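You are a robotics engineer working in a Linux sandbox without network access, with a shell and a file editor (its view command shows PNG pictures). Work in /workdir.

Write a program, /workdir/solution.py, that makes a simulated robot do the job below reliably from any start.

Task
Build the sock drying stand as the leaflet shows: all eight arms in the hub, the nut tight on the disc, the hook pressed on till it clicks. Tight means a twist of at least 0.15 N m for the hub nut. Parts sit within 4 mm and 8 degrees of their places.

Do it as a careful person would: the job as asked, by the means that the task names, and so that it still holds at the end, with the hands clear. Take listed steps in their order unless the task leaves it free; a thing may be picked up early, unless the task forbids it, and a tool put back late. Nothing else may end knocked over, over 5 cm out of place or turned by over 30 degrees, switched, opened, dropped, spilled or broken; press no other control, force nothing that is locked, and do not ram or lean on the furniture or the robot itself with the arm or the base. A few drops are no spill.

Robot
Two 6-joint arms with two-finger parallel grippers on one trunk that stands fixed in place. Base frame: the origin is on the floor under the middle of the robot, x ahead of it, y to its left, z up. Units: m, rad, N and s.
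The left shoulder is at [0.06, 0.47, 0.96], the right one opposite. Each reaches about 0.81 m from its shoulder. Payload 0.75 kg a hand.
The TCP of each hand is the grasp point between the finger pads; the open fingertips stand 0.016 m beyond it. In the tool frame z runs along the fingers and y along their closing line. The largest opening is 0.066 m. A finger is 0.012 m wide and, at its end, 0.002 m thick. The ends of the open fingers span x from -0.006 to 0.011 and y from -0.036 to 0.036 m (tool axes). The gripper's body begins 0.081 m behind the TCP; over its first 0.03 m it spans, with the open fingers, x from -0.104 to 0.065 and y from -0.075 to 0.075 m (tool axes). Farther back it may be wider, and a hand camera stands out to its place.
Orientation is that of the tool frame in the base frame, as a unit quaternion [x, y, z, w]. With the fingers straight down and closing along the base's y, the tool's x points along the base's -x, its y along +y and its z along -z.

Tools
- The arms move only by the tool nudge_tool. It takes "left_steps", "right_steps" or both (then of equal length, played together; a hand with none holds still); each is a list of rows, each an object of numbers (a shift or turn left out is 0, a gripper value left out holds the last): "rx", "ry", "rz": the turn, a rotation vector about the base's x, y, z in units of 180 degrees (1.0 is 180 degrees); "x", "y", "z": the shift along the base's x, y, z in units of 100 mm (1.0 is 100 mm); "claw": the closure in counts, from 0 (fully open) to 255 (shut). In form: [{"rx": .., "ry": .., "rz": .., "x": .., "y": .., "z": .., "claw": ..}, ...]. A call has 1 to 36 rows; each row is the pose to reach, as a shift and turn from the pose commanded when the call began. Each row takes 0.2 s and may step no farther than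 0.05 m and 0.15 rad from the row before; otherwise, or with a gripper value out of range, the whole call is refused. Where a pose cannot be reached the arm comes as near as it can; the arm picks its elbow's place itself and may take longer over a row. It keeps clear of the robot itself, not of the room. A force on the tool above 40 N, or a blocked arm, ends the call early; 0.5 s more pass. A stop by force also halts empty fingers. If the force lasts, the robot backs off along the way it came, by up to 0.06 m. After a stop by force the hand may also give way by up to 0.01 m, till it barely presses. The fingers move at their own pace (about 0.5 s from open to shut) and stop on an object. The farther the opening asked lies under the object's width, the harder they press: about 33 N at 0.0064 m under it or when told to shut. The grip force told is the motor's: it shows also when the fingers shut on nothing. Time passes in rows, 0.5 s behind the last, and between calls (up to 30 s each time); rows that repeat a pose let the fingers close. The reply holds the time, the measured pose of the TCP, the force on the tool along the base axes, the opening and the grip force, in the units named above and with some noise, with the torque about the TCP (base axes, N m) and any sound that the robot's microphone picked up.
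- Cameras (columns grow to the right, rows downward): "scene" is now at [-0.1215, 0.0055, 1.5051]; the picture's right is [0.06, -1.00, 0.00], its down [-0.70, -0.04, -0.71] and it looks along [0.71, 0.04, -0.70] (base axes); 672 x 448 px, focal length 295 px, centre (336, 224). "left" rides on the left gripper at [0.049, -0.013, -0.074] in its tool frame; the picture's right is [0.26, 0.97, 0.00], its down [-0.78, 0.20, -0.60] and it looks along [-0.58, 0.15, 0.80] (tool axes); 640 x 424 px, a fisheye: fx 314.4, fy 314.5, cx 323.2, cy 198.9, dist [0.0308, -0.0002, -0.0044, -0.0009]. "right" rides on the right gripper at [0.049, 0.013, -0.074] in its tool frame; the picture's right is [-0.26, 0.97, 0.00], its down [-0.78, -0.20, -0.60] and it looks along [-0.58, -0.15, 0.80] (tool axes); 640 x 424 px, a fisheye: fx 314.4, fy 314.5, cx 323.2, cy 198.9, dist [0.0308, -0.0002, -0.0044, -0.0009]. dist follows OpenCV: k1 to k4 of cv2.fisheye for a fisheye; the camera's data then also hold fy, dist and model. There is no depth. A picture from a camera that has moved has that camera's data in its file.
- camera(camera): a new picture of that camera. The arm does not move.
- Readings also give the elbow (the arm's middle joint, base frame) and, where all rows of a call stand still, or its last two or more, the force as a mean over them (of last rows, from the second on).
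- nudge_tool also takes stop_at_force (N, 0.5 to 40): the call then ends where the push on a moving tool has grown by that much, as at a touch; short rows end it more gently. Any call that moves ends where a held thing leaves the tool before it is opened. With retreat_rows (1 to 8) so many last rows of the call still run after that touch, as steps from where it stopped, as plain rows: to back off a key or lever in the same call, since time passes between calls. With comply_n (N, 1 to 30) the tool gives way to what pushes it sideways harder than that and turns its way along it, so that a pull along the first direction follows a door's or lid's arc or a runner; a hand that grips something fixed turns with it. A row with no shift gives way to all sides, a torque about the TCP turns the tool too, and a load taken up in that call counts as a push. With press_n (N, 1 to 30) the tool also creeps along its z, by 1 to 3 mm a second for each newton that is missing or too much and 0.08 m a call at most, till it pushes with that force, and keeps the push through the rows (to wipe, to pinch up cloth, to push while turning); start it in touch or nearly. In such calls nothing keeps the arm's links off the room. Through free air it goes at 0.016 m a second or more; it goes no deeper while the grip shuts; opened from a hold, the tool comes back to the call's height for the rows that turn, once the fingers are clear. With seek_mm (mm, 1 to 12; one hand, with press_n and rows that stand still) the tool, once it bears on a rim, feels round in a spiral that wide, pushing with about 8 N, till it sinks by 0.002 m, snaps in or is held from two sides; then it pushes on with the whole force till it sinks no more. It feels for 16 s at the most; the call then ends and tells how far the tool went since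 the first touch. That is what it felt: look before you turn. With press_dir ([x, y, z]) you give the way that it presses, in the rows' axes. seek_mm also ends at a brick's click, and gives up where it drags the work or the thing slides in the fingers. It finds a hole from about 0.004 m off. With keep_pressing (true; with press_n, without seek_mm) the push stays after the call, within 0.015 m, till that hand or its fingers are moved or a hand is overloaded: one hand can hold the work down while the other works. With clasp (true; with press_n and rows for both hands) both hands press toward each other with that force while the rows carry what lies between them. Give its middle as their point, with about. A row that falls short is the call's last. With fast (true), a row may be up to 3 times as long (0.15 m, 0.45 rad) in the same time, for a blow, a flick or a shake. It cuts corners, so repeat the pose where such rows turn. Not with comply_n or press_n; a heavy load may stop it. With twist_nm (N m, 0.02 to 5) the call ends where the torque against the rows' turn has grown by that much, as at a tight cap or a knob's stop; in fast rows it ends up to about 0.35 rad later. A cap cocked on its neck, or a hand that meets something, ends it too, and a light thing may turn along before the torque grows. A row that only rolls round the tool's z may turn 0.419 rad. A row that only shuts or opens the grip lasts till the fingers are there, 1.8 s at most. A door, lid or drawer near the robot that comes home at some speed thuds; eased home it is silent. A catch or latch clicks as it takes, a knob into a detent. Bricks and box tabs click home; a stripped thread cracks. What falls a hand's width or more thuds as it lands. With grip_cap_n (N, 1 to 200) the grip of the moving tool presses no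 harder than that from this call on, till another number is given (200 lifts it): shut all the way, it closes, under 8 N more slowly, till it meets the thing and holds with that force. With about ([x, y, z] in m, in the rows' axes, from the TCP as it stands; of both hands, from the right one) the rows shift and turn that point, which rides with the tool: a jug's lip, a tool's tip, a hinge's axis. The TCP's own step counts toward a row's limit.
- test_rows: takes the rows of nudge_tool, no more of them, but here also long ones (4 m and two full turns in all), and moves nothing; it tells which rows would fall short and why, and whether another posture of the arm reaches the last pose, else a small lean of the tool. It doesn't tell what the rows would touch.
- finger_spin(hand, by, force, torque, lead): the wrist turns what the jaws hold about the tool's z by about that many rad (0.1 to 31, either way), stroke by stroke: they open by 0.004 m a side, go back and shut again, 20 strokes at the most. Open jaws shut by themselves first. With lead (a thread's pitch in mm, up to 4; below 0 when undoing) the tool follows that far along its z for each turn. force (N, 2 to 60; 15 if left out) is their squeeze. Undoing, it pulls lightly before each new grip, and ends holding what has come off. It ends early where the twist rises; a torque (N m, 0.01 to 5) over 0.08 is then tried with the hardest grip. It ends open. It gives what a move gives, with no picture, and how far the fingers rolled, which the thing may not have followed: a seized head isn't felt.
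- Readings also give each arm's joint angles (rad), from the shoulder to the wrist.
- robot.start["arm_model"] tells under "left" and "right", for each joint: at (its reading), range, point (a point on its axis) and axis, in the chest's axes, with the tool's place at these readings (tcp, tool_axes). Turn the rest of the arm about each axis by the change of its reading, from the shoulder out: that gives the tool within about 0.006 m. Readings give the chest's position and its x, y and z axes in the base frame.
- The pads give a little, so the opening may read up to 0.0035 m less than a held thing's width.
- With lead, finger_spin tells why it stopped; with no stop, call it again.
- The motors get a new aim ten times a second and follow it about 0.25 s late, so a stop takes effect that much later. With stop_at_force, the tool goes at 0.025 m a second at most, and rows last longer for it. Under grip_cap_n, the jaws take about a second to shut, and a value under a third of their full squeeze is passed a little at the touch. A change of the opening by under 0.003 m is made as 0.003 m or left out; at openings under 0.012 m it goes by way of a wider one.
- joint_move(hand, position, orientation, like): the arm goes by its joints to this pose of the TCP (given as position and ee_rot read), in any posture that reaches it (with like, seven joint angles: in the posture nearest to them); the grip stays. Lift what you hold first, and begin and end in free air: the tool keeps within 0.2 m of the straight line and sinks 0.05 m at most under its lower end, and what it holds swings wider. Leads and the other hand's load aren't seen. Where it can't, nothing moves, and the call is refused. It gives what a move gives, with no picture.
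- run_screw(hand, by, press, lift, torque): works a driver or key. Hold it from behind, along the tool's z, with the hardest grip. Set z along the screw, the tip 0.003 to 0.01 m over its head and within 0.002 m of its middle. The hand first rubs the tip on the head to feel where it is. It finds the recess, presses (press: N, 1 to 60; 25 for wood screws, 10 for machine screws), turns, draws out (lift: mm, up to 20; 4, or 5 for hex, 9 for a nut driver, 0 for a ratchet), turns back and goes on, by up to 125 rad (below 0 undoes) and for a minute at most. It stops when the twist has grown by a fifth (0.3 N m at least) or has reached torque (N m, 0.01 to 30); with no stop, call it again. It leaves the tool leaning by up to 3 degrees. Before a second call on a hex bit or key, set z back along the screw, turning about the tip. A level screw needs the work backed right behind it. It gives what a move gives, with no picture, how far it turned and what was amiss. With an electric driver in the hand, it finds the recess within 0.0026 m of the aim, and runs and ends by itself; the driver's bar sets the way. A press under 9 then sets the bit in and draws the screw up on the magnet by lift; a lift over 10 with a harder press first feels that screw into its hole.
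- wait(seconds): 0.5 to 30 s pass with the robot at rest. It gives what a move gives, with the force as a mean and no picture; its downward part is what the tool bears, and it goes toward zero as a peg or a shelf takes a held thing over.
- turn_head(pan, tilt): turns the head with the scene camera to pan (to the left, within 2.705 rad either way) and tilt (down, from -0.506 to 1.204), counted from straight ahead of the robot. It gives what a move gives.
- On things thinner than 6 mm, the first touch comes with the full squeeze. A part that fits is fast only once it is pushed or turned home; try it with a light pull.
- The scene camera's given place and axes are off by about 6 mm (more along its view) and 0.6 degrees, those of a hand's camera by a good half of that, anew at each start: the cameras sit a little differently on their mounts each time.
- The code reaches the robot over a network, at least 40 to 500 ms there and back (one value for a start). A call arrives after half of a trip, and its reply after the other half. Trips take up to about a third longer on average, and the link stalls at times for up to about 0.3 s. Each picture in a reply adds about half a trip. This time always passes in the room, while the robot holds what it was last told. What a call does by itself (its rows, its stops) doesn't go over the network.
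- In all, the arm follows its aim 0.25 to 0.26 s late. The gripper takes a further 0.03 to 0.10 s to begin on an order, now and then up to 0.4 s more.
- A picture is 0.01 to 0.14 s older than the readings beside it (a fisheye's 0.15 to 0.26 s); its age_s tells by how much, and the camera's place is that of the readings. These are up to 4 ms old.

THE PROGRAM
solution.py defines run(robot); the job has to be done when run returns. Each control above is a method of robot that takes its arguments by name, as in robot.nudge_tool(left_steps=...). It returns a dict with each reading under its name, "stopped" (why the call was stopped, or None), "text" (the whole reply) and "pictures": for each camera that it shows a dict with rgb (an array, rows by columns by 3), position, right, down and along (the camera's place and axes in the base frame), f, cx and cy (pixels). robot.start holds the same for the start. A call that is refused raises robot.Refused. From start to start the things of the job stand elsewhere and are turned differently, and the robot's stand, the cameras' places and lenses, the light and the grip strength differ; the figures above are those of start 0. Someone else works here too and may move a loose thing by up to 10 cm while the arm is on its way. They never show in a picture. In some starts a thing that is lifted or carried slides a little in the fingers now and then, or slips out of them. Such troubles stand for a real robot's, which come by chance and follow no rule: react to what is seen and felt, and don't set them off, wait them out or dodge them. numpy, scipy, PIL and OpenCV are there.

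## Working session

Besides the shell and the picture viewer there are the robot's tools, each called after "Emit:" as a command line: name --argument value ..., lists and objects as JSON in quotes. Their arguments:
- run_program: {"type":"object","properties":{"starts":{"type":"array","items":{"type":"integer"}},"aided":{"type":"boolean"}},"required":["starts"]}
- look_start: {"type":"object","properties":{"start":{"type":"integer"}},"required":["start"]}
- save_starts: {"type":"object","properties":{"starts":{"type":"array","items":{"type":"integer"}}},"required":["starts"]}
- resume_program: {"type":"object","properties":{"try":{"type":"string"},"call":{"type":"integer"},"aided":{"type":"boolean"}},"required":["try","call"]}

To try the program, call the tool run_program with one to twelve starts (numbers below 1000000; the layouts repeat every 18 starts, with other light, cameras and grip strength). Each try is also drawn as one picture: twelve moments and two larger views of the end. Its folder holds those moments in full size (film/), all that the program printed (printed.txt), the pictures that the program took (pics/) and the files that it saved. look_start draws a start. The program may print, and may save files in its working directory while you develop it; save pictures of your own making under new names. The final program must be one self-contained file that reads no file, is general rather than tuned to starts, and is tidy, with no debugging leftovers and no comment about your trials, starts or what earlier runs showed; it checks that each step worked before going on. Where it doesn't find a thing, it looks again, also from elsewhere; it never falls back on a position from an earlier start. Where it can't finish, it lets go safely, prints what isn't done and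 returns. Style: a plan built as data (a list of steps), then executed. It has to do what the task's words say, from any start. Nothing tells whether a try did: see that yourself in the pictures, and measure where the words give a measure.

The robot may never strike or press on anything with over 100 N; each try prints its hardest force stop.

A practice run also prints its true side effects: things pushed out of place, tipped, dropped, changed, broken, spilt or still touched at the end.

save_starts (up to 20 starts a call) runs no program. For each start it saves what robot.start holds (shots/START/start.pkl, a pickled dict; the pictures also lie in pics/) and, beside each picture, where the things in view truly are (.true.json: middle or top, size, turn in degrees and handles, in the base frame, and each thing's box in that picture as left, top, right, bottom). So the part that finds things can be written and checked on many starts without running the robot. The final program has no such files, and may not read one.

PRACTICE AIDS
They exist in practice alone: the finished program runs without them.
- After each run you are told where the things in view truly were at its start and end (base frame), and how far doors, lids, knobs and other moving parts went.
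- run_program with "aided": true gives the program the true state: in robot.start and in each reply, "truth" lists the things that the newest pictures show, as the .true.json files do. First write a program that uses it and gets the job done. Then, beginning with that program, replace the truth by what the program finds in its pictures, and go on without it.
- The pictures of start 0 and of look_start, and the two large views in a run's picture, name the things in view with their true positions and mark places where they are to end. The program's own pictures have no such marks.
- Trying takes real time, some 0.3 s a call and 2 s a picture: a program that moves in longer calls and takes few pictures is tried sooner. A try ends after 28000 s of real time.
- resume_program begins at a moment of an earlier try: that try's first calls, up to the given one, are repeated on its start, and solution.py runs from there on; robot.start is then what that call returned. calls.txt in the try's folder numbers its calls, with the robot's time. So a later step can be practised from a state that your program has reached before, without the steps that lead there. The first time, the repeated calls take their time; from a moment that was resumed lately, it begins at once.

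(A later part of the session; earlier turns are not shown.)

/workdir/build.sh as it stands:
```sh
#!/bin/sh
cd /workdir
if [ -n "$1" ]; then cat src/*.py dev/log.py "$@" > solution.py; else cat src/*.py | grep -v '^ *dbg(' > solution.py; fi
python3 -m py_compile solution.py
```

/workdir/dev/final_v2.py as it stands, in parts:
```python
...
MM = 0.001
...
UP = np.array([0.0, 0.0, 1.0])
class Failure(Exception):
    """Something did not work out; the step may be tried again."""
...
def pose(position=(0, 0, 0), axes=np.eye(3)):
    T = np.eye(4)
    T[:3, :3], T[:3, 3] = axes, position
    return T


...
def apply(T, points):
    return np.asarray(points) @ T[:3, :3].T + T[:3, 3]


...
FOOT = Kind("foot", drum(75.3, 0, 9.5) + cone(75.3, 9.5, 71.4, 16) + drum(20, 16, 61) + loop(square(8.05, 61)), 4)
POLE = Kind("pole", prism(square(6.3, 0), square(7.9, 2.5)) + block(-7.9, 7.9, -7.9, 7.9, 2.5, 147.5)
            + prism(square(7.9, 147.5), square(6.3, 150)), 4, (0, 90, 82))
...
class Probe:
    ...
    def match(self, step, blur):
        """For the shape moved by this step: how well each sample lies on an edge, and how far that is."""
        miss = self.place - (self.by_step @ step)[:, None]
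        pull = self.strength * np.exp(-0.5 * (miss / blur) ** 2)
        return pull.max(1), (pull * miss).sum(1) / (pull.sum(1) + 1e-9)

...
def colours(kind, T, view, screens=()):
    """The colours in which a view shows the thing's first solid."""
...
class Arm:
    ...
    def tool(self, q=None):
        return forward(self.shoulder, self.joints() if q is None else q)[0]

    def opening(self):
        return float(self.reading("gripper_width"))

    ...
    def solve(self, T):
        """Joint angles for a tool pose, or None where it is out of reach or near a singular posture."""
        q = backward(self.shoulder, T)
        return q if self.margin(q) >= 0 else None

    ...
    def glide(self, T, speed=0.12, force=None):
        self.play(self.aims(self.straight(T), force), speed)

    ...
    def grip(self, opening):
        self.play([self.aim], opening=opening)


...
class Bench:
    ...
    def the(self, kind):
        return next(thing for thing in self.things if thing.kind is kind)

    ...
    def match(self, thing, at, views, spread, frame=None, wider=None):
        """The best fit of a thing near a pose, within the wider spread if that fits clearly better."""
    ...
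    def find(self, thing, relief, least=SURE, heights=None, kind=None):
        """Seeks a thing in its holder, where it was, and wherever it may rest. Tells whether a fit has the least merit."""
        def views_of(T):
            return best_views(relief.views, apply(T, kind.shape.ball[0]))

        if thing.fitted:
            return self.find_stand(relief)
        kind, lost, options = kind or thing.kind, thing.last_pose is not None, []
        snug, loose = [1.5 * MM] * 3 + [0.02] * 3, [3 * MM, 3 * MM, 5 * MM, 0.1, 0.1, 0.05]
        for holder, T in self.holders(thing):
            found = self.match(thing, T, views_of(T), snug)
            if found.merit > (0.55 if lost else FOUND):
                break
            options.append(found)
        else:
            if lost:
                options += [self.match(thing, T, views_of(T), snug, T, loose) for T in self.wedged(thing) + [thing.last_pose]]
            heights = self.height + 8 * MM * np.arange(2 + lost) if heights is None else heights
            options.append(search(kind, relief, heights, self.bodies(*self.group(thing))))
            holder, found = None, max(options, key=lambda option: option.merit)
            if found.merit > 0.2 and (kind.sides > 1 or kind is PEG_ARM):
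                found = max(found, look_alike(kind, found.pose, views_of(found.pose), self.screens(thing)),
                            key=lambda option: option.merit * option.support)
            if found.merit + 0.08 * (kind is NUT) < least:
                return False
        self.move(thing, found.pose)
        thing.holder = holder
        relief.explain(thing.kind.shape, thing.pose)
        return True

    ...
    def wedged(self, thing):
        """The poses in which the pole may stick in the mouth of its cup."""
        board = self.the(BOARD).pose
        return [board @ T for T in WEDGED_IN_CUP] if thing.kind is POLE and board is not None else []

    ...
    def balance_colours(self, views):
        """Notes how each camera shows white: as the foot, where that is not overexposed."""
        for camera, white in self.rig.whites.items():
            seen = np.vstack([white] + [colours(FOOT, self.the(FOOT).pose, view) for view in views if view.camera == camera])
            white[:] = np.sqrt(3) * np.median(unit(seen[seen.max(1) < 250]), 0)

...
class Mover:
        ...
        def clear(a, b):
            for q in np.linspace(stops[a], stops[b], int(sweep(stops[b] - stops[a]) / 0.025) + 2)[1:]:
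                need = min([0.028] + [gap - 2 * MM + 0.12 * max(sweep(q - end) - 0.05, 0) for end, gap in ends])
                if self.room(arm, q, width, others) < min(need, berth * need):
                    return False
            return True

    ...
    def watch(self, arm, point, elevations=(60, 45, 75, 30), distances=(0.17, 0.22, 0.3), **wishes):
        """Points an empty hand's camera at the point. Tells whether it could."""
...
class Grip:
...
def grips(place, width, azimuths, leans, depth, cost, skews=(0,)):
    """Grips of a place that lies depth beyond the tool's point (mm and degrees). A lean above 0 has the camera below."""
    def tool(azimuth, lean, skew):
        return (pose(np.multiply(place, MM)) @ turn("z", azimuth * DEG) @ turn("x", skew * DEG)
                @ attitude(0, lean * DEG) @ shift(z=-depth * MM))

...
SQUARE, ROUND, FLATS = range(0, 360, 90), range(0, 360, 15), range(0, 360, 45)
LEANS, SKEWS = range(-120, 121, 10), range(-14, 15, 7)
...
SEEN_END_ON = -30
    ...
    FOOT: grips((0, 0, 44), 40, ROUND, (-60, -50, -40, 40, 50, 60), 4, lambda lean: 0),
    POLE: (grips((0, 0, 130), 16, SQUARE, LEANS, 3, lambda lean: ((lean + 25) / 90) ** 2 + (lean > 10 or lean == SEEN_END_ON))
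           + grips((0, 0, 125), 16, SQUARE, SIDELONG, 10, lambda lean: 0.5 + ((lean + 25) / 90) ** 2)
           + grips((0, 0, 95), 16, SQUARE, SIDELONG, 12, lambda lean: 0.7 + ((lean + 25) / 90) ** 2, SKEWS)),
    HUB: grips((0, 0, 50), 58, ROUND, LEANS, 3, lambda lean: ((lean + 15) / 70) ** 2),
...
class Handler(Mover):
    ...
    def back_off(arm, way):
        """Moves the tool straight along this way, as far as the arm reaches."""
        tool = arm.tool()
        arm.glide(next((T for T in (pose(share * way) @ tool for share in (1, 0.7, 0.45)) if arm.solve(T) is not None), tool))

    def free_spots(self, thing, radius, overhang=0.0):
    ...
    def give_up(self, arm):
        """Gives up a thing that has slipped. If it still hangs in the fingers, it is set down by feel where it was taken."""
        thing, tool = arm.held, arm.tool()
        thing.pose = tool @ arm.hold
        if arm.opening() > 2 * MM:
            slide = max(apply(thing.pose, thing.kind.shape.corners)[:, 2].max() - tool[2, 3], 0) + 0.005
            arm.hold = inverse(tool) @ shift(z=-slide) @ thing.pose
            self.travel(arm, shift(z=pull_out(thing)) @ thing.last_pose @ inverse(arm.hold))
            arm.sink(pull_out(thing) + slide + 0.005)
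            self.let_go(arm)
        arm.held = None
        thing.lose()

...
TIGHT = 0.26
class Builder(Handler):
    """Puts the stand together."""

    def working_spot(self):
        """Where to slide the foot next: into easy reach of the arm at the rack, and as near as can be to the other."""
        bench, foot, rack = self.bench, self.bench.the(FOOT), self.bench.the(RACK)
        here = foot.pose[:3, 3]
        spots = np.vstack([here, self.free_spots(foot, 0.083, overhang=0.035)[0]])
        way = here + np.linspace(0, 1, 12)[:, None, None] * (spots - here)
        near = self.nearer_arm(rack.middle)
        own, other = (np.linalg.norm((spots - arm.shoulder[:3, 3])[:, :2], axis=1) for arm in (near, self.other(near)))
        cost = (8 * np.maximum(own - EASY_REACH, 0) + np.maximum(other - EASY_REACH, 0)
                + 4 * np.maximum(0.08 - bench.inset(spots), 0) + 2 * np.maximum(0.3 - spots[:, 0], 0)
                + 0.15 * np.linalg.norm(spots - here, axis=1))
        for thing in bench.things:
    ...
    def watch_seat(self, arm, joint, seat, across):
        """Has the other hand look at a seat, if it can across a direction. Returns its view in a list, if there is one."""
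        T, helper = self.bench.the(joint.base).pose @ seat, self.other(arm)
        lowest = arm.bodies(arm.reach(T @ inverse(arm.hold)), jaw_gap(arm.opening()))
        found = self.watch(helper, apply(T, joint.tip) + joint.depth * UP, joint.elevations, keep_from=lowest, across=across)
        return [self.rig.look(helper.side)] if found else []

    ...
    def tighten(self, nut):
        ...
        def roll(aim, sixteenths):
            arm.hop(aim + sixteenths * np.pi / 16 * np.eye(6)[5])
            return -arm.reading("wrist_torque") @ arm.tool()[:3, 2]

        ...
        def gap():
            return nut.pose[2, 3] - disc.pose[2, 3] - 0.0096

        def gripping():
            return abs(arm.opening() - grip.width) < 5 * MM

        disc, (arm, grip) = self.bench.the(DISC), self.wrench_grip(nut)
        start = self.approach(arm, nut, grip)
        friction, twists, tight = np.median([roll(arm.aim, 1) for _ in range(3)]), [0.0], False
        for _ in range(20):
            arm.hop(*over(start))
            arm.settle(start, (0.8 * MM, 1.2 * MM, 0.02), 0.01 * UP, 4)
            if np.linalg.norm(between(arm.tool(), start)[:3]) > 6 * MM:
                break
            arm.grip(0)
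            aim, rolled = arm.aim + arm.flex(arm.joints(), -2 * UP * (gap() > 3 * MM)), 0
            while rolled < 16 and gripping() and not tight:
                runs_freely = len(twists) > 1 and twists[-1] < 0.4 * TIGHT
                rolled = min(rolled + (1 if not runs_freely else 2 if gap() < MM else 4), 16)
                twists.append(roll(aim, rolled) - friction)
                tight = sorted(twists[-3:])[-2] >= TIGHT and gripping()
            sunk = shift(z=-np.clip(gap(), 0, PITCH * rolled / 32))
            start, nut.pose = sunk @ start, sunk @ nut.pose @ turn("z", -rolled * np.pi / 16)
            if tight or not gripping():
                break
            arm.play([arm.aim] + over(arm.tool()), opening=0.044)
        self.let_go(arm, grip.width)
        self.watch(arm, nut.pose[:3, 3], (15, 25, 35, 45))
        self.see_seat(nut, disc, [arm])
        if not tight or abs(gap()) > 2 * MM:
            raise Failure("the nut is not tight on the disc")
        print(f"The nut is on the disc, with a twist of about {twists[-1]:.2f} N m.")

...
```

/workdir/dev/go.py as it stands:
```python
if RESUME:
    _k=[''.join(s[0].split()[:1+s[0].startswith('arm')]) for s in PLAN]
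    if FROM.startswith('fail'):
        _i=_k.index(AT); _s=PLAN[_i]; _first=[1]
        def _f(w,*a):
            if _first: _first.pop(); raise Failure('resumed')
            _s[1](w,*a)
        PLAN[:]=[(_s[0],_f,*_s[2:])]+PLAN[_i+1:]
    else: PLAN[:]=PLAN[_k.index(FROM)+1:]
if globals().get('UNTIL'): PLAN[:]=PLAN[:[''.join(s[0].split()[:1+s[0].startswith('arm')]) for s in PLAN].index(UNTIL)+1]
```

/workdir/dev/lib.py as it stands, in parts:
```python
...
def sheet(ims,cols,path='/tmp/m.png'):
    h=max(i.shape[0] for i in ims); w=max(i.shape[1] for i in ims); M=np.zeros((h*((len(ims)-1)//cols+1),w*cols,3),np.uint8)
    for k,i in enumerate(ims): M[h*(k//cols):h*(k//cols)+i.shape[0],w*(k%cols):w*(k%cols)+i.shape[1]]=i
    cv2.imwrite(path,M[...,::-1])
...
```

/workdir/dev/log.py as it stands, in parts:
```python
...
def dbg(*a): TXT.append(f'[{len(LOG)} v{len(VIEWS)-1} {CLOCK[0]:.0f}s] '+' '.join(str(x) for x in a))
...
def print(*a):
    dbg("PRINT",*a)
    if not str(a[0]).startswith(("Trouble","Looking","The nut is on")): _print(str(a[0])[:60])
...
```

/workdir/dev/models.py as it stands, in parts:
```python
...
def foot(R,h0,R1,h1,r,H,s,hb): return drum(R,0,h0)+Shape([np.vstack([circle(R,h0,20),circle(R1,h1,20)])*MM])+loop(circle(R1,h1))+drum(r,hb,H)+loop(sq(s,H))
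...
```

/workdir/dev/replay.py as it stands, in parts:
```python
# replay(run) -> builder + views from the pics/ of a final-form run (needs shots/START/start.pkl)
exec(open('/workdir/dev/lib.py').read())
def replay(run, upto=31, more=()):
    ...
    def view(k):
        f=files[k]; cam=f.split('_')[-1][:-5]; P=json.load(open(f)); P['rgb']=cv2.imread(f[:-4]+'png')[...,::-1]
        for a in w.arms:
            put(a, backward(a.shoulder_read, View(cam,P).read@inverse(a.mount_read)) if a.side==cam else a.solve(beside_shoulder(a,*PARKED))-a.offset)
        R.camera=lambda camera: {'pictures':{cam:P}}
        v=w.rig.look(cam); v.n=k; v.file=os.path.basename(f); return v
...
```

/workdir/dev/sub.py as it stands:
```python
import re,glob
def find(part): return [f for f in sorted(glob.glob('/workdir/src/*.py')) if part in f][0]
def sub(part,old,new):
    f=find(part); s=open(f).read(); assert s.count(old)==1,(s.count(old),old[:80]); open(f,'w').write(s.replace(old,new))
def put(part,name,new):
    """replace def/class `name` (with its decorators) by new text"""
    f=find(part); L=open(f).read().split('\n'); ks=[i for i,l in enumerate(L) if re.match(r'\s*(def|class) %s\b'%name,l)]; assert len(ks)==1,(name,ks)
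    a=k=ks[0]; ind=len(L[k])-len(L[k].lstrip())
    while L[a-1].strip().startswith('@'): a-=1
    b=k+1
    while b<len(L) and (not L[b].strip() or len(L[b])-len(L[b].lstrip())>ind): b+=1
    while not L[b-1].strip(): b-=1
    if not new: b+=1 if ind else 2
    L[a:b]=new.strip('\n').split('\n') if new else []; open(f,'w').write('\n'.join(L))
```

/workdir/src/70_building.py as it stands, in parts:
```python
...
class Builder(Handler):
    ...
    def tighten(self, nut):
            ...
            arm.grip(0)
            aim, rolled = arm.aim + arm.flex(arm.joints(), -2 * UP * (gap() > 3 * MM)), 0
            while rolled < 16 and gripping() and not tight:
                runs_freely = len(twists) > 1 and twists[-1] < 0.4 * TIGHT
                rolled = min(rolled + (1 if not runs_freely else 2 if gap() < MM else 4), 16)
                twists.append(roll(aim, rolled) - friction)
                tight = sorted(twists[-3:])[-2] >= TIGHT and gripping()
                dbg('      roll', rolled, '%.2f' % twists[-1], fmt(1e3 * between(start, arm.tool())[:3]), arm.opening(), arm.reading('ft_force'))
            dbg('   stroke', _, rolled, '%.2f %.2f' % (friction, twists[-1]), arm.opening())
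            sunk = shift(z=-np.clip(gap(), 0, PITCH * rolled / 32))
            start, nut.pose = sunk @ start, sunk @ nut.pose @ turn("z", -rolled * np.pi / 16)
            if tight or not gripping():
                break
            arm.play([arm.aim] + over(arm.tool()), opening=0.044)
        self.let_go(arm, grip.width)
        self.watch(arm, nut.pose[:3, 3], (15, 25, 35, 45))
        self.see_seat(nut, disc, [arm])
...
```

View /workdir/runs/048_start76/film.png

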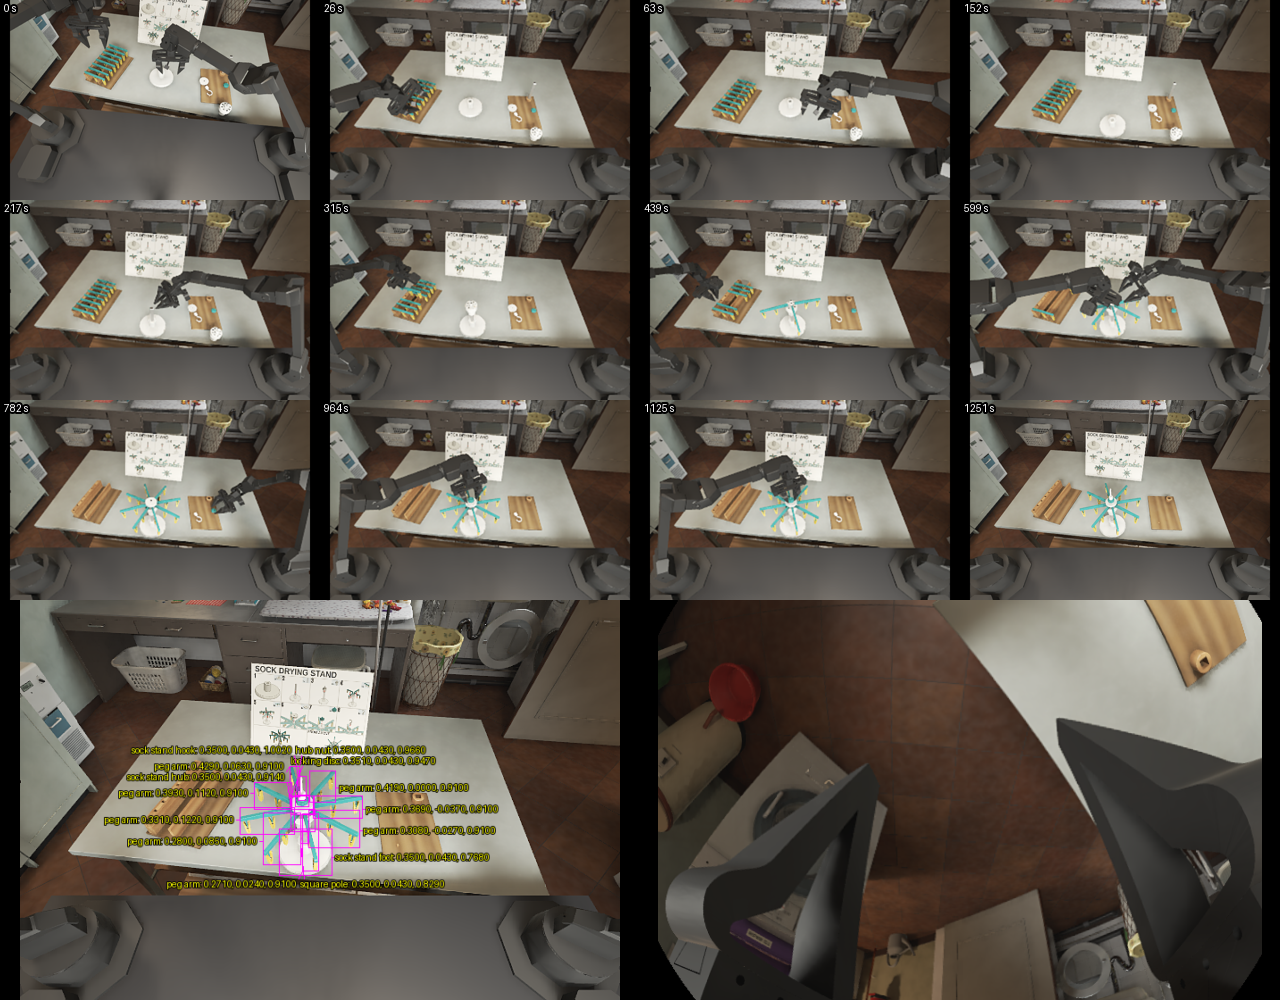

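```bash
cd /workdir && cat > dev/twists.py <<'EOF'
import glob,re,sys,numpy as np
for f in sorted(sum((glob.glob(f'/workdir/runs/{p}*/dbg.txt') for p in sys.argv[1:]),[])):
    T=open(f).read()
    if 'STEP nut' not in T: continue
    B=T.split('STEP nut')[1].split('STEP hook')[0]
    for part in B.split('PRINT'):
        t=[float(x) for x in re.findall(r'roll \d+ (-?[\d.]+)',part)]
        fr=re.findall(r'stroke \d+ \d+ ([\d.]+)',part)
        if t: print(f.split('/')[-2],'fr',fr[:1],'n',len(t),'free max %.2f'%max(t[:-8]+[0]),'|',*t[-8:])
EOF
python3 dev/twists.py 033 035 038 039 047; ./build.sh dev/go.py
```

```text
033_start38 fr ['0.13'] n 50 free max 0.05 | -0.04 0.03 0.01 0.02 0.02 0.06 -0.01 0.54
033_start39 fr ['0.08'] n 54 free max 0.09 | 0.05 0.08 0.15 0.23 0.2 0.32 0.28 0.41
033_start41 fr ['0.07'] n 51 free max 0.09 | 0.04 0.12 0.09 0.07 0.07 0.15 0.1 0.52
033_start42 fr ['0.10'] n 100 free max 0.21 | 0.0 -0.01 0.03 0.06 -0.02 -0.01 -0.01 -0.01
033_start43 fr ['0.09'] n 52 free max 0.06 | 0.01 0.04 0.05 0.04 0.2 0.21 0.24 0.34
033_start44 fr ['0.10'] n 52 free max 0.09 | 0.05 0.03 0.04 0.07 0.25 0.25 0.18 0.62
033_start47 fr ['0.08'] n 52 free max 0.10 | 0.09 0.09 0.08 0.09 0.2 0.19 0.29 0.35
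035_start39 fr ['0.07'] n 62 free max 0.07 | 0.03 0.06 0.05 0.13 0.17 0.22 0.27 0.33
035_start42 fr ['0.10'] n 59 free max 0.12 | 0.12 0.14 0.2 0.14 0.19 0.18 0.28 0.65
035_start46 fr ['0.06'] n 63 free max 0.09 | 0.03 0.08 0.13 0.14 0.17 0.21 0.66 0.45
035_start48 fr ['0.08'] n 58 free max 0.09 | 0.09 0.08 0.1 0.18 0.18 0.22 0.28 0.37
035_start51 fr ['0.04'] n 60 free max 0.12 | 0.11 0.08 0.14 0.17 0.18 0.19 0.27 0.31
035_start53 fr ['0.09'] n 62 free max 0.09 | 0.1 0.08 0.1 0.15 0.22 0.24 0.28 0.37
038_start54 fr ['0.07'] n 63 free max 0.06 | 0.06 0.05 0.15 0.16 0.21 0.23 0.31 0.39
038_start55 fr ['0.07'] n 61 free max 0.08 | 0.07 0.06 0.04 0.1 0.12 0.23 0.64 0.45
038_start56 fr ['0.10'] n 59 free max 0.09 | 0.06 0.13 0.13 0.14 0.17 0.25 0.68 0.53
038_start57 fr ['0.07'] n 62 free max 0.09 | 0.03 0.08 0.08 0.16 0.16 0.24 0.3 0.38
038_start58 fr ['0.10'] n 60 free max 0.06 | 0.03 0.01 0.02 0.04 0.08 0.1 0.46 0.36
038_start59 fr ['0.09'] n 64 free max 0.08 | 0.12 0.13 0.14 0.17 0.23 0.22 0.31 0.55
038_start60 fr ['0.10'] n 69 free max 0.16 | 0.13 0.19 0.14 0.17 0.3 0.2 0.33 0.39
039_start61 fr ['0.09'] n 59 free max 0.07 | 0.01 0.05 0.03 0.06 0.03 0.08 0.53 0.29
039_start62 fr ['0.04'] n 65 free max 0.12 | 0.11 0.1 0.1 0.12 0.17 0.2 0.3 0.5
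039_start63 fr ['0.11'] n 63 free max 0.05 | 0.06 0.08 0.12 0.19 0.17 0.25 0.29 0.39
039_start64 fr ['0.09'] n 62 free max 0.06 | 0.02 0.03 0.09 0.14 0.19 0.23 0.46 0.42
039_start65 fr ['0.09'] n 66 free max 0.11 | 0.17 0.17 0.21 0.2 0.41 0.2 0.35 0.14
039_start65 fr [] n 4 free max 0.00 | 0.43 0.14 0.36 0.07
039_start65 fr ['0.09'] n 3 free max 0.00 | 0.17 0.43 0.33
039_start66 fr ['0.09'] n 59 free max 0.08 | 0.06 0.1 0.17 0.15 0.22 0.26 0.34 0.39
039_start67 fr ['0.07'] n 60 free max 0.11 | 0.04 0.09 0.14 0.18 0.16 0.23 0.28 0.38
047_start1026 fr ['0.08'] n 61 free max 0.09 | 0.03 0.07 0.06 0.05 0.16 0.61 0.26 0.45
047_start1028 fr ['0.08'] n 66 free max 0.12 | 0.13 0.15 0.16 0.18 0.21 0.34 0.23 0.37
047_start1031 fr ['0.07'] n 59 free max 0.10 | 0.1 0.08 0.15 0.17 0.16 0.21 0.27 0.33
047_start1044 fr ['0.06'] n 65 free max 0.13 | 0.09 0.1 0.12 0.17 0.14 0.2 0.61 0.32
047_start1050 fr ['0.08'] n 68 free max 0.12 | 0.1 0.14 0.12 0.18 0.23 0.26 0.29 0.38
047_start1091 fr ['0.10'] n 64 free max 0.08 | 0.07 0.13 0.13 0.18 0.2 0.24 0.31 0.45
047_start68 fr ['0.09'] n 64 free max 0.12 | 0.05 0.06 0.08 0.18 0.21 0.23 0.5 0.41
```

Emit:
run_program --starts '[76]' --aided true

```text
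start 76: the program ran to its end; ended at 1099 s after 706 calls; force stops 0; side effects: none; picture: runs/049_start76/film.png
truly, at the start (base frame, m): sock stand foot middle [0.482, 0.059, 0.768], turned 99.0 degrees; square pole middle [0.539, -0.311, 0.821], turned -91.0 degrees; sock stand hub middle [0.276, -0.286, 0.786], turned -176.0 degrees; peg arm middle [0.402, 0.432, 0.782], turned -108.0 degrees; peg arm middle [0.437, 0.421, 0.782], turned -108.0 degrees; peg arm middle [0.471, 0.409, 0.782], turned -108.0 degrees; peg arm middle [0.505, 0.398, 0.782], turned -108.0 degrees; peg arm middle [0.539, 0.387, 0.782], turned -108.0 degrees; peg arm middle [0.574, 0.376, 0.782], turned -108.0 degrees; peg arm middle [0.608, 0.365, 0.782], turned -108.0 degrees; peg arm middle [0.642, 0.354, 0.782], turned -108.0 degrees; locking disc middle [0.469, -0.198, 0.751], turned 119.0 degrees; hub nut middle [0.447, -0.323, 0.76], turned -35.0 degrees; sock stand hook middle [0.4, -0.221, 0.752], turned -65.0 degrees; hub board middle [0.45, -0.264, 0.752], turned -91.0 degrees; arm board middle [0.521, 0.389, 0.769], turned -108.0 degrees
truly, at the end (base frame, m): sock stand foot middle [0.363, 0.056, 0.768], turned 92.0 degrees; square pole middle [0.363, 0.056, 0.829], turned -88.0 degrees; sock stand hub middle [0.363, 0.056, 0.914], turned 92.0 degrees; peg arm middle [0.42, -0.002, 0.91], turned -46.0 degrees; peg arm middle [0.444, 0.055, 0.91], turned -1.0 degrees; peg arm middle [0.362, -0.025, 0.91], turned -91.0 degrees; peg arm middle [0.282, 0.055, 0.91], turned -179.0 degrees; peg arm middle [0.306, -0.002, 0.91], turned -135.0 degrees; peg arm middle [0.362, 0.137, 0.91], turned 90.0 degrees; peg arm middle [0.421, 0.113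, 0.91], turned 44.0 degrees; peg arm middle [0.303, 0.112, 0.91], turned 137.0 degrees; locking disc middle [0.363, 0.056, 0.947], turned 38.0 degrees; hub nut middle [0.363, 0.056, 0.966], turned -141.0 degrees; sock stand hook middle [0.362, 0.056, 1.002], turned -165.0 degrees
The stand is built.
```

```bash
cd /workdir && python3 dev/twists.py 049; sed -n '/STEP nut/,/STEP hook/p' runs/049_start76/dbg.txt | grep -E "roll|stroke|PRINT|gap|grasp" | tail -14 | cut -c1-130; sed -n '655,716p' runs/048_start76/calls.txt | awk '{printf "%s%s ", $1, substr($4,1,1)}'; python3 - <<'EOF'
exec(open('dev/lib.py').read())
files=sorted(glob.glob('runs/048_start76/pics/*.png'),key=lambda f:int(os.path.basename(f).split('_')[0]))[3:]
ims=[]
for f in files[-15:-9]:
    im=cv2.resize(cv2.imread(f)[...,::-1],None,fx=0.8,fy=0.8,interpolation=cv2.INTER_AREA); cv2.putText(im,os.path.basename(f)[:-4],(60,20),0,0.5,(255,0,255),1); ims.append(im)
sheet(ims,3)
EOF
```

```text
049_start76 fr ['0.09'] n 63 free max 0.08 | 0.04 0.02 0.09 0.14 0.26 0.25 0.33 0.42
[611 v122 953s]       roll 10 0.07  -2.2   0.3  -1.4 0.0291 [ 0.9 -2.6  0.2]
[612 v122 954s]       roll 12 0.05  -2.1   0.1  -1.6 0.0291 [  5.8 -10.5   2.4]
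[613 v122 955s]       roll 14 0.04  -1.7   0.5  -1.6 0.0291 [ 1.4 -3.2  0.3]
[614 v122 956s]       roll 16 0.02  -1.3   0.3  -1.6 0.0291 [ 3.2 -5.4 -0.3]
[614 v122 956s]    stroke 11 16 0.09 0.02 0.0291
[621 v122 966s]       roll 2 0.09   0.2  -0.6  -0.4 0.0291 [-2.   2.3 -0.4]
[622 v122 967s]       roll 4 0.14   0.1  -0.7  -0.6 0.0291 [-5.2  7.6  0.8]
[623 v122 968s]       roll 5 0.26   0.1  -0.7  -0.7 0.0291 [-4.3  4.7  0.1]
[624 v122 969s]       roll 6 0.25   0.2  -0.9  -0.7 0.0291 [-2.5  1.8 -0.1]
[625 v122 970s]       roll 7 0.33   0.1  -0.8  -0.8 0.0291 [-3.8  5.5 -0.7]
[626 v122 970s]       roll 8 0.42   0.1  -0.8  -0.8 0.0291 [-1.3  0.5 -0.3]
[626 v122 970s]    stroke 12 8 0.09 0.42 0.0291
[630 v123 978s]    gap 0.0
[630 v123 978s] PRINT The nut is on the disc, with a twist of about 0.42 N m.
655n 656j 657j 658j 659j 660j 661j 662j 663j 664n 665n 666n 667c 668n 669j 670n 671j 672j 673j 674j 675j 676j 677j 678j 679j 680n 681j 682j 683j 684j 685j 686j 687n 688n 689n 690c 691n 692j 693n 694j 695j 696j 697j 698j 699j 700j 701j 702j 703n 704j 705j 706j 707j 708j 709j 710j 711n 712n 713n 714c 715n 716j 
```

View /tmp/m.png

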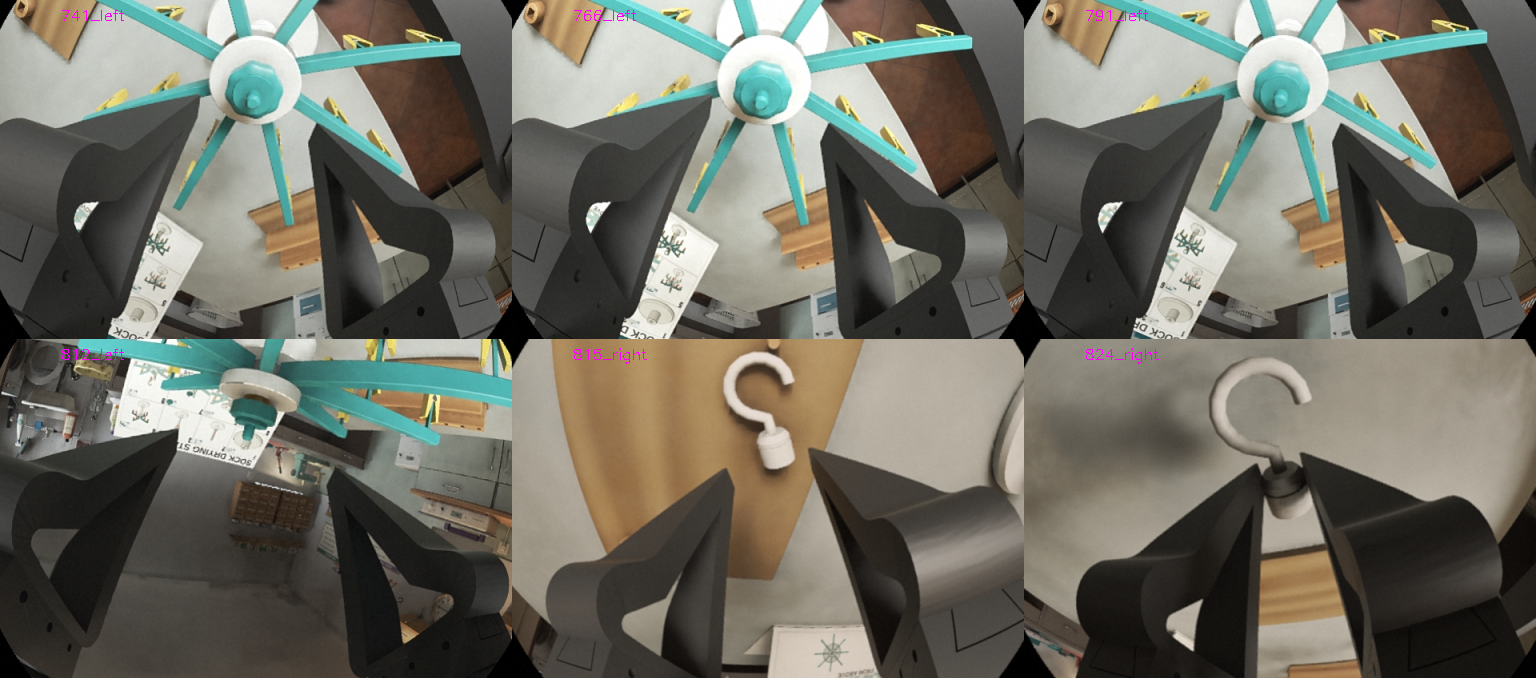

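```bash
cd /workdir && cat > solution.py <<'EOF'
import numpy as np
from scipy.spatial.transform import Rotation
def run(robot):
    r=robot.start; p=np.array(r['left_position'])
    for k in range(14):
        z=Rotation.from_quat(r['left_ee_rot']).as_matrix()[:,2]
        print(k,'%.2f'%(-np.dot(r['left_wrist_torque'],z)),r['left_gripper_width'],r['left_grip_force'],np.round(1e3*(r['left_position']-p),1))
        r=robot.nudge_tool(left_steps=[dict(zip(('rx','ry','rz'),(z/32).tolist()))])
        if r['stopped']: print(r['stopped']); break
EOF
```

```text
(no output)
```

Emit:
resume_program --try "048_start76" --call 680

```text
start 76: the program ran to its end; ended at 1059 s after 14 calls; force stops 0; side effects: sa nut is still touched; picture: runs/050_start76/film.png
truly, at the start (base frame, m): sock stand foot middle [0.482, 0.059, 0.768], turned 99.0 degrees; square pole middle [0.539, -0.311, 0.821], turned -91.0 degrees; sock stand hub middle [0.276, -0.286, 0.786], turned -176.0 degrees; peg arm middle [0.402, 0.432, 0.782], turned -108.0 degrees; peg arm middle [0.437, 0.421, 0.782], turned -108.0 degrees; peg arm middle [0.471, 0.409, 0.782], turned -108.0 degrees; peg arm middle [0.505, 0.398, 0.782], turned -108.0 degrees; peg arm middle [0.539, 0.387, 0.782], turned -108.0 degrees; peg arm middle [0.574, 0.376, 0.782], turned -108.0 degrees; peg arm middle [0.608, 0.365, 0.782], turned -108.0 degrees; peg arm middle [0.642, 0.354, 0.782], turned -108.0 degrees; locking disc middle [0.469, -0.198, 0.751], turned 119.0 degrees; hub nut middle [0.447, -0.323, 0.76], turned -35.0 degrees; sock stand hook middle [0.4, -0.221, 0.752], turned -65.0 degrees; hub board middle [0.45, -0.264, 0.752], turned -91.0 degrees; arm board middle [0.521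, 0.389, 0.769], turned -108.0 degrees
truly, at the end (base frame, m): sock stand foot middle [0.357, 0.048, 0.771], turned 95.0 degrees; square pole middle [0.357, 0.044, 0.831], turned -85.0 degrees; sock stand hub middle [0.359, 0.038, 0.917], turned 4.0 degrees; peg arm middle [0.418, -0.016, 0.907], turned -43.0 degrees; peg arm middle [0.44, 0.043, 0.911], turned 3.0 degrees; peg arm middle [0.362, -0.042, 0.906], turned -88.0 degrees; peg arm middle [0.277, 0.035, 0.914], turned -178.0 degrees; peg arm middle [0.303, -0.021, 0.909], turned -133.0 degrees; peg arm middle [0.298, 0.093, 0.918], turned 138.0 degrees; peg arm middle [0.414, 0.098, 0.916], turned 46.0 degrees; peg arm middle [0.355, 0.12, 0.919], turned 92.0 degrees; locking disc middle [0.36, 0.036, 0.949], turned 89.0 degrees; hub nut middle [0.36, 0.034, 0.968], turned -162.0 degrees; sock stand hook middle [0.399, -0.22, 0.752], turned -65.0 degrees; hub board middle [0.448, -0.264, 0.752], turned -92.0 degrees
0 -0.02 0.0299 29.1 [0. 0. 0.]
1 0.36 0.0299 28.6 [ 0.  -0.1  0.1]
2 0.21 0.0294 27.9 [-0.3 -0.6 -0.1]
3 0.31 0.0291 26.9 [-1.1 -0.6 -0.2]
4 0.44 0.0291 27.5 [-0.2 -0.2  0. ]
5 0.44 0.0293 26.8 [-1.1 -0.3 -0.1]
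6 0.21 0.029 26.2 [-1.9 -0.4 -0.2]
7 0.35 0.0285 24.6 [-2.5 -0.1 -0.1]
8 0.32 0.028 23.5 [-3.1 -0.6  0.3]
9 0.05 0.0262 24.0 [-3.6 -1.   1.2]
10 0.23 0.0253 27.6 [-4.  -1.1  1.6]
11 0.50 0.025 26.9 [-4.3 -1.5  2.3]
12 0.58 0.025 26.8 [-1.4  0.9  2.2]
13 0.57 0.025 27.1 [1.1 3.  2.5]
```

```bash
cd /workdir && cp dev/final_v2.py solution.py
```

```text
(no output)
```

```bash
cd /workdir && grep -h " roll " runs/03[589]_*/dbg.txt runs/04[79]_*/dbg.txt | sed 's/.*roll//' | awk '{print $6}' | sort | uniq -c | tr '\n' ';'; cat > /tmp/e.py <<'EOF'
exec(open('dev/sub.py').read())
sub('70_building','''    """Puts the stand together."""
''','''    """Puts the stand together."""

    def __init__(self, robot):
        super().__init__(robot)
        self.tight_twists = []
''')
sub('70_building','''            return abs(arm.opening() - grip.width) < 5 * MM

''','''            return -2.5 * MM < arm.opening() - grip.width < 5 * MM

        def tight():
            return len(self.tight_twists) >= 2

''')
sub('70_building','''        friction, twists, tight = np.median([roll(arm.aim, 1) for _ in range(3)]), [0.0], False
''','''        friction, runs_freely = np.median([roll(arm.aim, 1) for _ in range(3)]), False
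''')
sub('70_building','''            while rolled < 16 and gripping() and not tight:
                runs_freely = len(twists) > 1 and twists[-1] < 0.4 * TIGHT
                rolled = min(rolled + (1 if not runs_freely else 2 if gap() < MM else 4), 16)
                twists.append(roll(aim, rolled) - friction)
                tight = sorted(twists[-3:])[-2] >= TIGHT and gripping()
                dbg('      roll', rolled, '%.2f' % twists[-1],''','''            while rolled < 16 and gripping() and not tight():
                rolled = min(rolled + (1 if not runs_freely else 2 if gap() < MM else 4), 16)
                twist = roll(aim, rolled) - friction
                runs_freely = twist < 0.4 * TIGHT
                if twist >= TIGHT and gripping():
                    self.tight_twists.append(twist)
                dbg('      roll', rolled, '%.2f' % twist,''')
sub('70_building',"'%.2f %.2f' % (friction, twists[-1])","'%.2f' % friction")
sub('70_building','''            if tight or not gripping():''','''            if tight() or not gripping():''')
sub('70_building','''        if not tight or abs(gap()) > 2 * MM:
            raise Failure("the nut is not tight on the disc")
        print(f"The nut is on the disc, with a twist of about {twists[-1]:.2f} N m.")''','''        if abs(gap()) > 2 * MM:
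            self.tight_twists.clear()
        if not tight():
            raise Failure("the nut is not tight on the disc")
        print(f"The nut is on the disc, with a twist of about {self.tight_twists[-1]:.2f} N m.")''')
# shorten the few long lines
sub('55_bench','''                options += [self.match(thing, T, views_of(T), snug, T, loose) for T in self.wedged(thing) + [thing.last_pose]]
''','''                options += [self.match(thing, T, views_of(T), snug, T, loose)
                            for T in self.wedged(thing) + [thing.last_pose]]
''')
sub('55_bench','''        for camera, white in self.rig.whites.items():
            seen = np.vstack([white] + [colours(FOOT, self.the(FOOT).pose, view) for view in views if view.camera == camera])
''','''        foot = self.the(FOOT)
        for camera, white in self.rig.whites.items():
            seen = np.vstack([white] + [colours(FOOT, foot.pose, view) for view in views if view.camera == camera])
''')
sub('65_handling','''    POLE: (grips((0, 0, 130), 16, SQUARE, LEANS, 3, lambda lean: ((lean + 25) / 90) ** 2 + (lean > 10 or lean == SEEN_END_ON))
''','''    POLE: (grips((0, 0, 130), 16, SQUARE, LEANS, 3,
                 lambda lean: ((lean + 25) / 90) ** 2 + (lean > 10 or lean == SEEN_END_ON))
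''')
sub('65_handling','''        tool = arm.tool()
        arm.glide(next((T for T in (pose(share * way) @ tool for share in (1, 0.7, 0.45)) if arm.solve(T) is not None), tool))
''','''        goals = [pose(share * way) @ arm.tool() for share in (1, 0.7, 0.45)]
        arm.glide(next((T for T in goals if arm.solve(T) is not None), arm.tool()))
''')
sub('65_handling','''"""Gives up a thing that has slipped. If it still hangs in the fingers, it is set down by feel where it was taken."""''',
'''"""Gives up a thing that has slipped. If it still hangs in the fingers, it is set down where it was taken."""''')
sub('70_building','''        found = self.watch(helper, apply(T, joint.tip) + joint.depth * UP, joint.elevations, keep_from=lowest, across=across)
''','''        mouth = apply(T, joint.tip) + joint.depth * UP
        found = self.watch(helper, mouth, joint.elevations, keep_from=lowest, across=across)
''')
EOF
python3 /tmp/e.py; ./build.sh; python3 dev/unused.py; awk 'length>124' solution.py | wc -l; diff dev/final_v2.py solution.py | grep -c '^[<>]'; sed -n '/def tighten/,/def press_on/p' solution.py; cp solution.py dev/final_v3.py; md5sum solution.py
```

```text
      2 0.026;      1 0.0286;      1 0.0287;     69 0.0288;     92 0.0289;    532 0.029;    316 0.0291;    261 0.0292;     28 0.0293;     82 0.0294;     33 0.0295;     22 0.0296;    132 0.0297;     83 0.0298;     66 0.0299;     30 0.03;      1 0.0301;      1 0.0303;      1 0.0304;unused globals ['__add__']
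attrs set()
undefined {'failure', 'refusal'}
0
46
    def tighten(self, nut):
        """Runs the nut down by half turns of the wrist, till the twist twice reaches TIGHT beyond the wrist's friction.

        The open fingers go back a little higher, so that they do not scrape on the disc."""
        def roll(aim, sixteenths):
            arm.hop(aim + sixteenths * np.pi / 16 * np.eye(6)[5])
            return -arm.reading("wrist_torque") @ arm.tool()[:3, 2]

        def over(T):
            return arm.aims([arm.reach(shift(z=4 * MM) @ T)])

        def gap():
            return nut.pose[2, 3] - disc.pose[2, 3] - 0.0096

        def gripping():
            return -2.5 * MM < arm.opening() - grip.width < 5 * MM

        def tight():
            return len(self.tight_twists) >= 2

        disc, (arm, grip) = self.bench.the(DISC), self.wrench_grip(nut)
        start = self.approach(arm, nut, grip)
        friction, runs_freely = np.median([roll(arm.aim, 1) for _ in range(3)]), False
        for _ in range(20):
            arm.hop(*over(start))
            arm.settle(start, (0.8 * MM, 1.2 * MM, 0.02), 0.01 * UP, 4)
            if np.linalg.norm(between(arm.tool(), start)[:3]) > 6 * MM:
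                break
            arm.grip(0)
            aim, rolled = arm.aim + arm.flex(arm.joints(), -2 * UP * (gap() > 3 * MM)), 0
            while rolled < 16 and gripping() and not tight():
                rolled = min(rolled + (1 if not runs_freely else 2 if gap() < MM else 4), 16)
                twist = roll(aim, rolled) - friction
                runs_freely = twist < 0.4 * TIGHT
                if twist >= TIGHT and gripping():
                    self.tight_twists.append(twist)
            sunk = shift(z=-np.clip(gap(), 0, PITCH * rolled / 32))
            start, nut.pose = sunk @ start, sunk @ nut.pose @ turn("z", -rolled * np.pi / 16)
            if tight() or not gripping():
                break
            arm.play([arm.aim] + over(arm.tool()), opening=0.044)
        self.let_go(arm, grip.width)
        self.watch(arm, nut.pose[:3, 3], (15, 25, 35, 45))
        self.see_seat(nut, disc, [arm])
        if abs(gap()) > 2 * MM:
            self.tight_twists.clear()
        if not tight():
            raise Failure("the nut is not tight on the disc")
        print(f"The nut is on the disc, with a twist of about {self.tight_twists[-1]:.2f} N m.")

    def press_on(self, hook):
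572626241d2f4bab04fca7706f6e4e9c  solution.py
```

```bash
cd /workdir && md5sum solution.py dev/final_v3.py && wc -l solution.py && python3 -c "import ast;ast.parse(open('solution.py').read())" && grep -n "open(" solution.py | head; diff dev/final_v2.py dev/final_v3.py
```

```text
572626241d2f4bab04fca7706f6e4e9c  solution.py
572626241d2f4bab04fca7706f6e4e9c  dev/final_v3.py
2311 solution.py
1283c1283,1284
<                 options += [self.match(thing, T, views_of(T), snug, T, loose) for T in self.wedged(thing) + [thing.last_pose]]
---
>                 options += [self.match(thing, T, views_of(T), snug, T, loose)
>                             for T in self.wedged(thing) + [thing.last_pose]]
1341a1343
>         foot = self.the(FOOT)
1343c1345
<             seen = np.vstack([white] + [colours(FOOT, self.the(FOOT).pose, view) for view in views if view.camera == camera])
---
>             seen = np.vstack([white] + [colours(FOOT, foot.pose, view) for view in views if view.camera == camera])
1596c1598,1599
<     POLE: (grips((0, 0, 130), 16, SQUARE, LEANS, 3, lambda lean: ((lean + 25) / 90) ** 2 + (lean > 10 or lean == SEEN_END_ON))
---
>     POLE: (grips((0, 0, 130), 16, SQUARE, LEANS, 3,
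>                  lambda lean: ((lean + 25) / 90) ** 2 + (lean > 10 or lean == SEEN_END_ON))
1740,1741c1743,1744
<         tool = arm.tool()
<         arm.glide(next((T for T in (pose(share * way) @ tool for share in (1, 0.7, 0.45)) if arm.solve(T) is not None), tool))
---
>         goals = [pose(share * way) @ arm.tool() for share in (1, 0.7, 0.45)]
>         arm.glide(next((T for T in goals if arm.solve(T) is not None), arm.tool()))
1845c1848
<         """Gives up a thing that has slipped. If it still hangs in the fingers, it is set down by feel where it was taken."""
---
>         """Gives up a thing that has slipped. If it still hangs in the fingers, it is set down where it was taken."""
1930a1934,1937
>     def __init__(self, robot):
>         super().__init__(robot)
>         self.tight_twists = []
> 
2042c2049,2050
<         found = self.watch(helper, apply(T, joint.tip) + joint.depth * UP, joint.elevations, keep_from=lowest, across=across)
---
>         mouth = apply(T, joint.tip) + joint.depth * UP
>         found = self.watch(helper, mouth, joint.elevations, keep_from=lowest, across=across)
2208c2216,2219
<             return abs(arm.opening() - grip.width) < 5 * MM
---
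>             return -2.5 * MM < arm.opening() - grip.width < 5 * MM
> 
>         def tight():
>             return len(self.tight_twists) >= 2
2212c2223
<         friction, twists, tight = np.median([roll(arm.aim, 1) for _ in range(3)]), [0.0], False
---
>         friction, runs_freely = np.median([roll(arm.aim, 1) for _ in range(3)]), False
2220,2221c2231
<             while rolled < 16 and gripping() and not tight:
<                 runs_freely = len(twists) > 1 and twists[-1] < 0.4 * TIGHT
---
>             while rolled < 16 and gripping() and not tight():
2223,2224c2233,2236
<                 twists.append(roll(aim, rolled) - friction)
<                 tight = sorted(twists[-3:])[-2] >= TIGHT and gripping()
---
>                 twist = roll(aim, rolled) - friction
>                 runs_freely = twist < 0.4 * TIGHT
>                 if twist >= TIGHT and gripping():
>                     self.tight_twists.append(twist)
2227c2239
<             if tight or not gripping():
---
>             if tight() or not gripping():
2233c2245,2247
<         if not tight or abs(gap()) > 2 * MM:
---
>         if abs(gap()) > 2 * MM:
>             self.tight_twists.clear()
>         if not tight():
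2235c2249
<         print(f"The nut is on the disc, with a twist of about {twists[-1]:.2f} N m.")
---
>         print(f"The nut is on the disc, with a twist of about {self.tight_twists[-1]:.2f} N m.")
```

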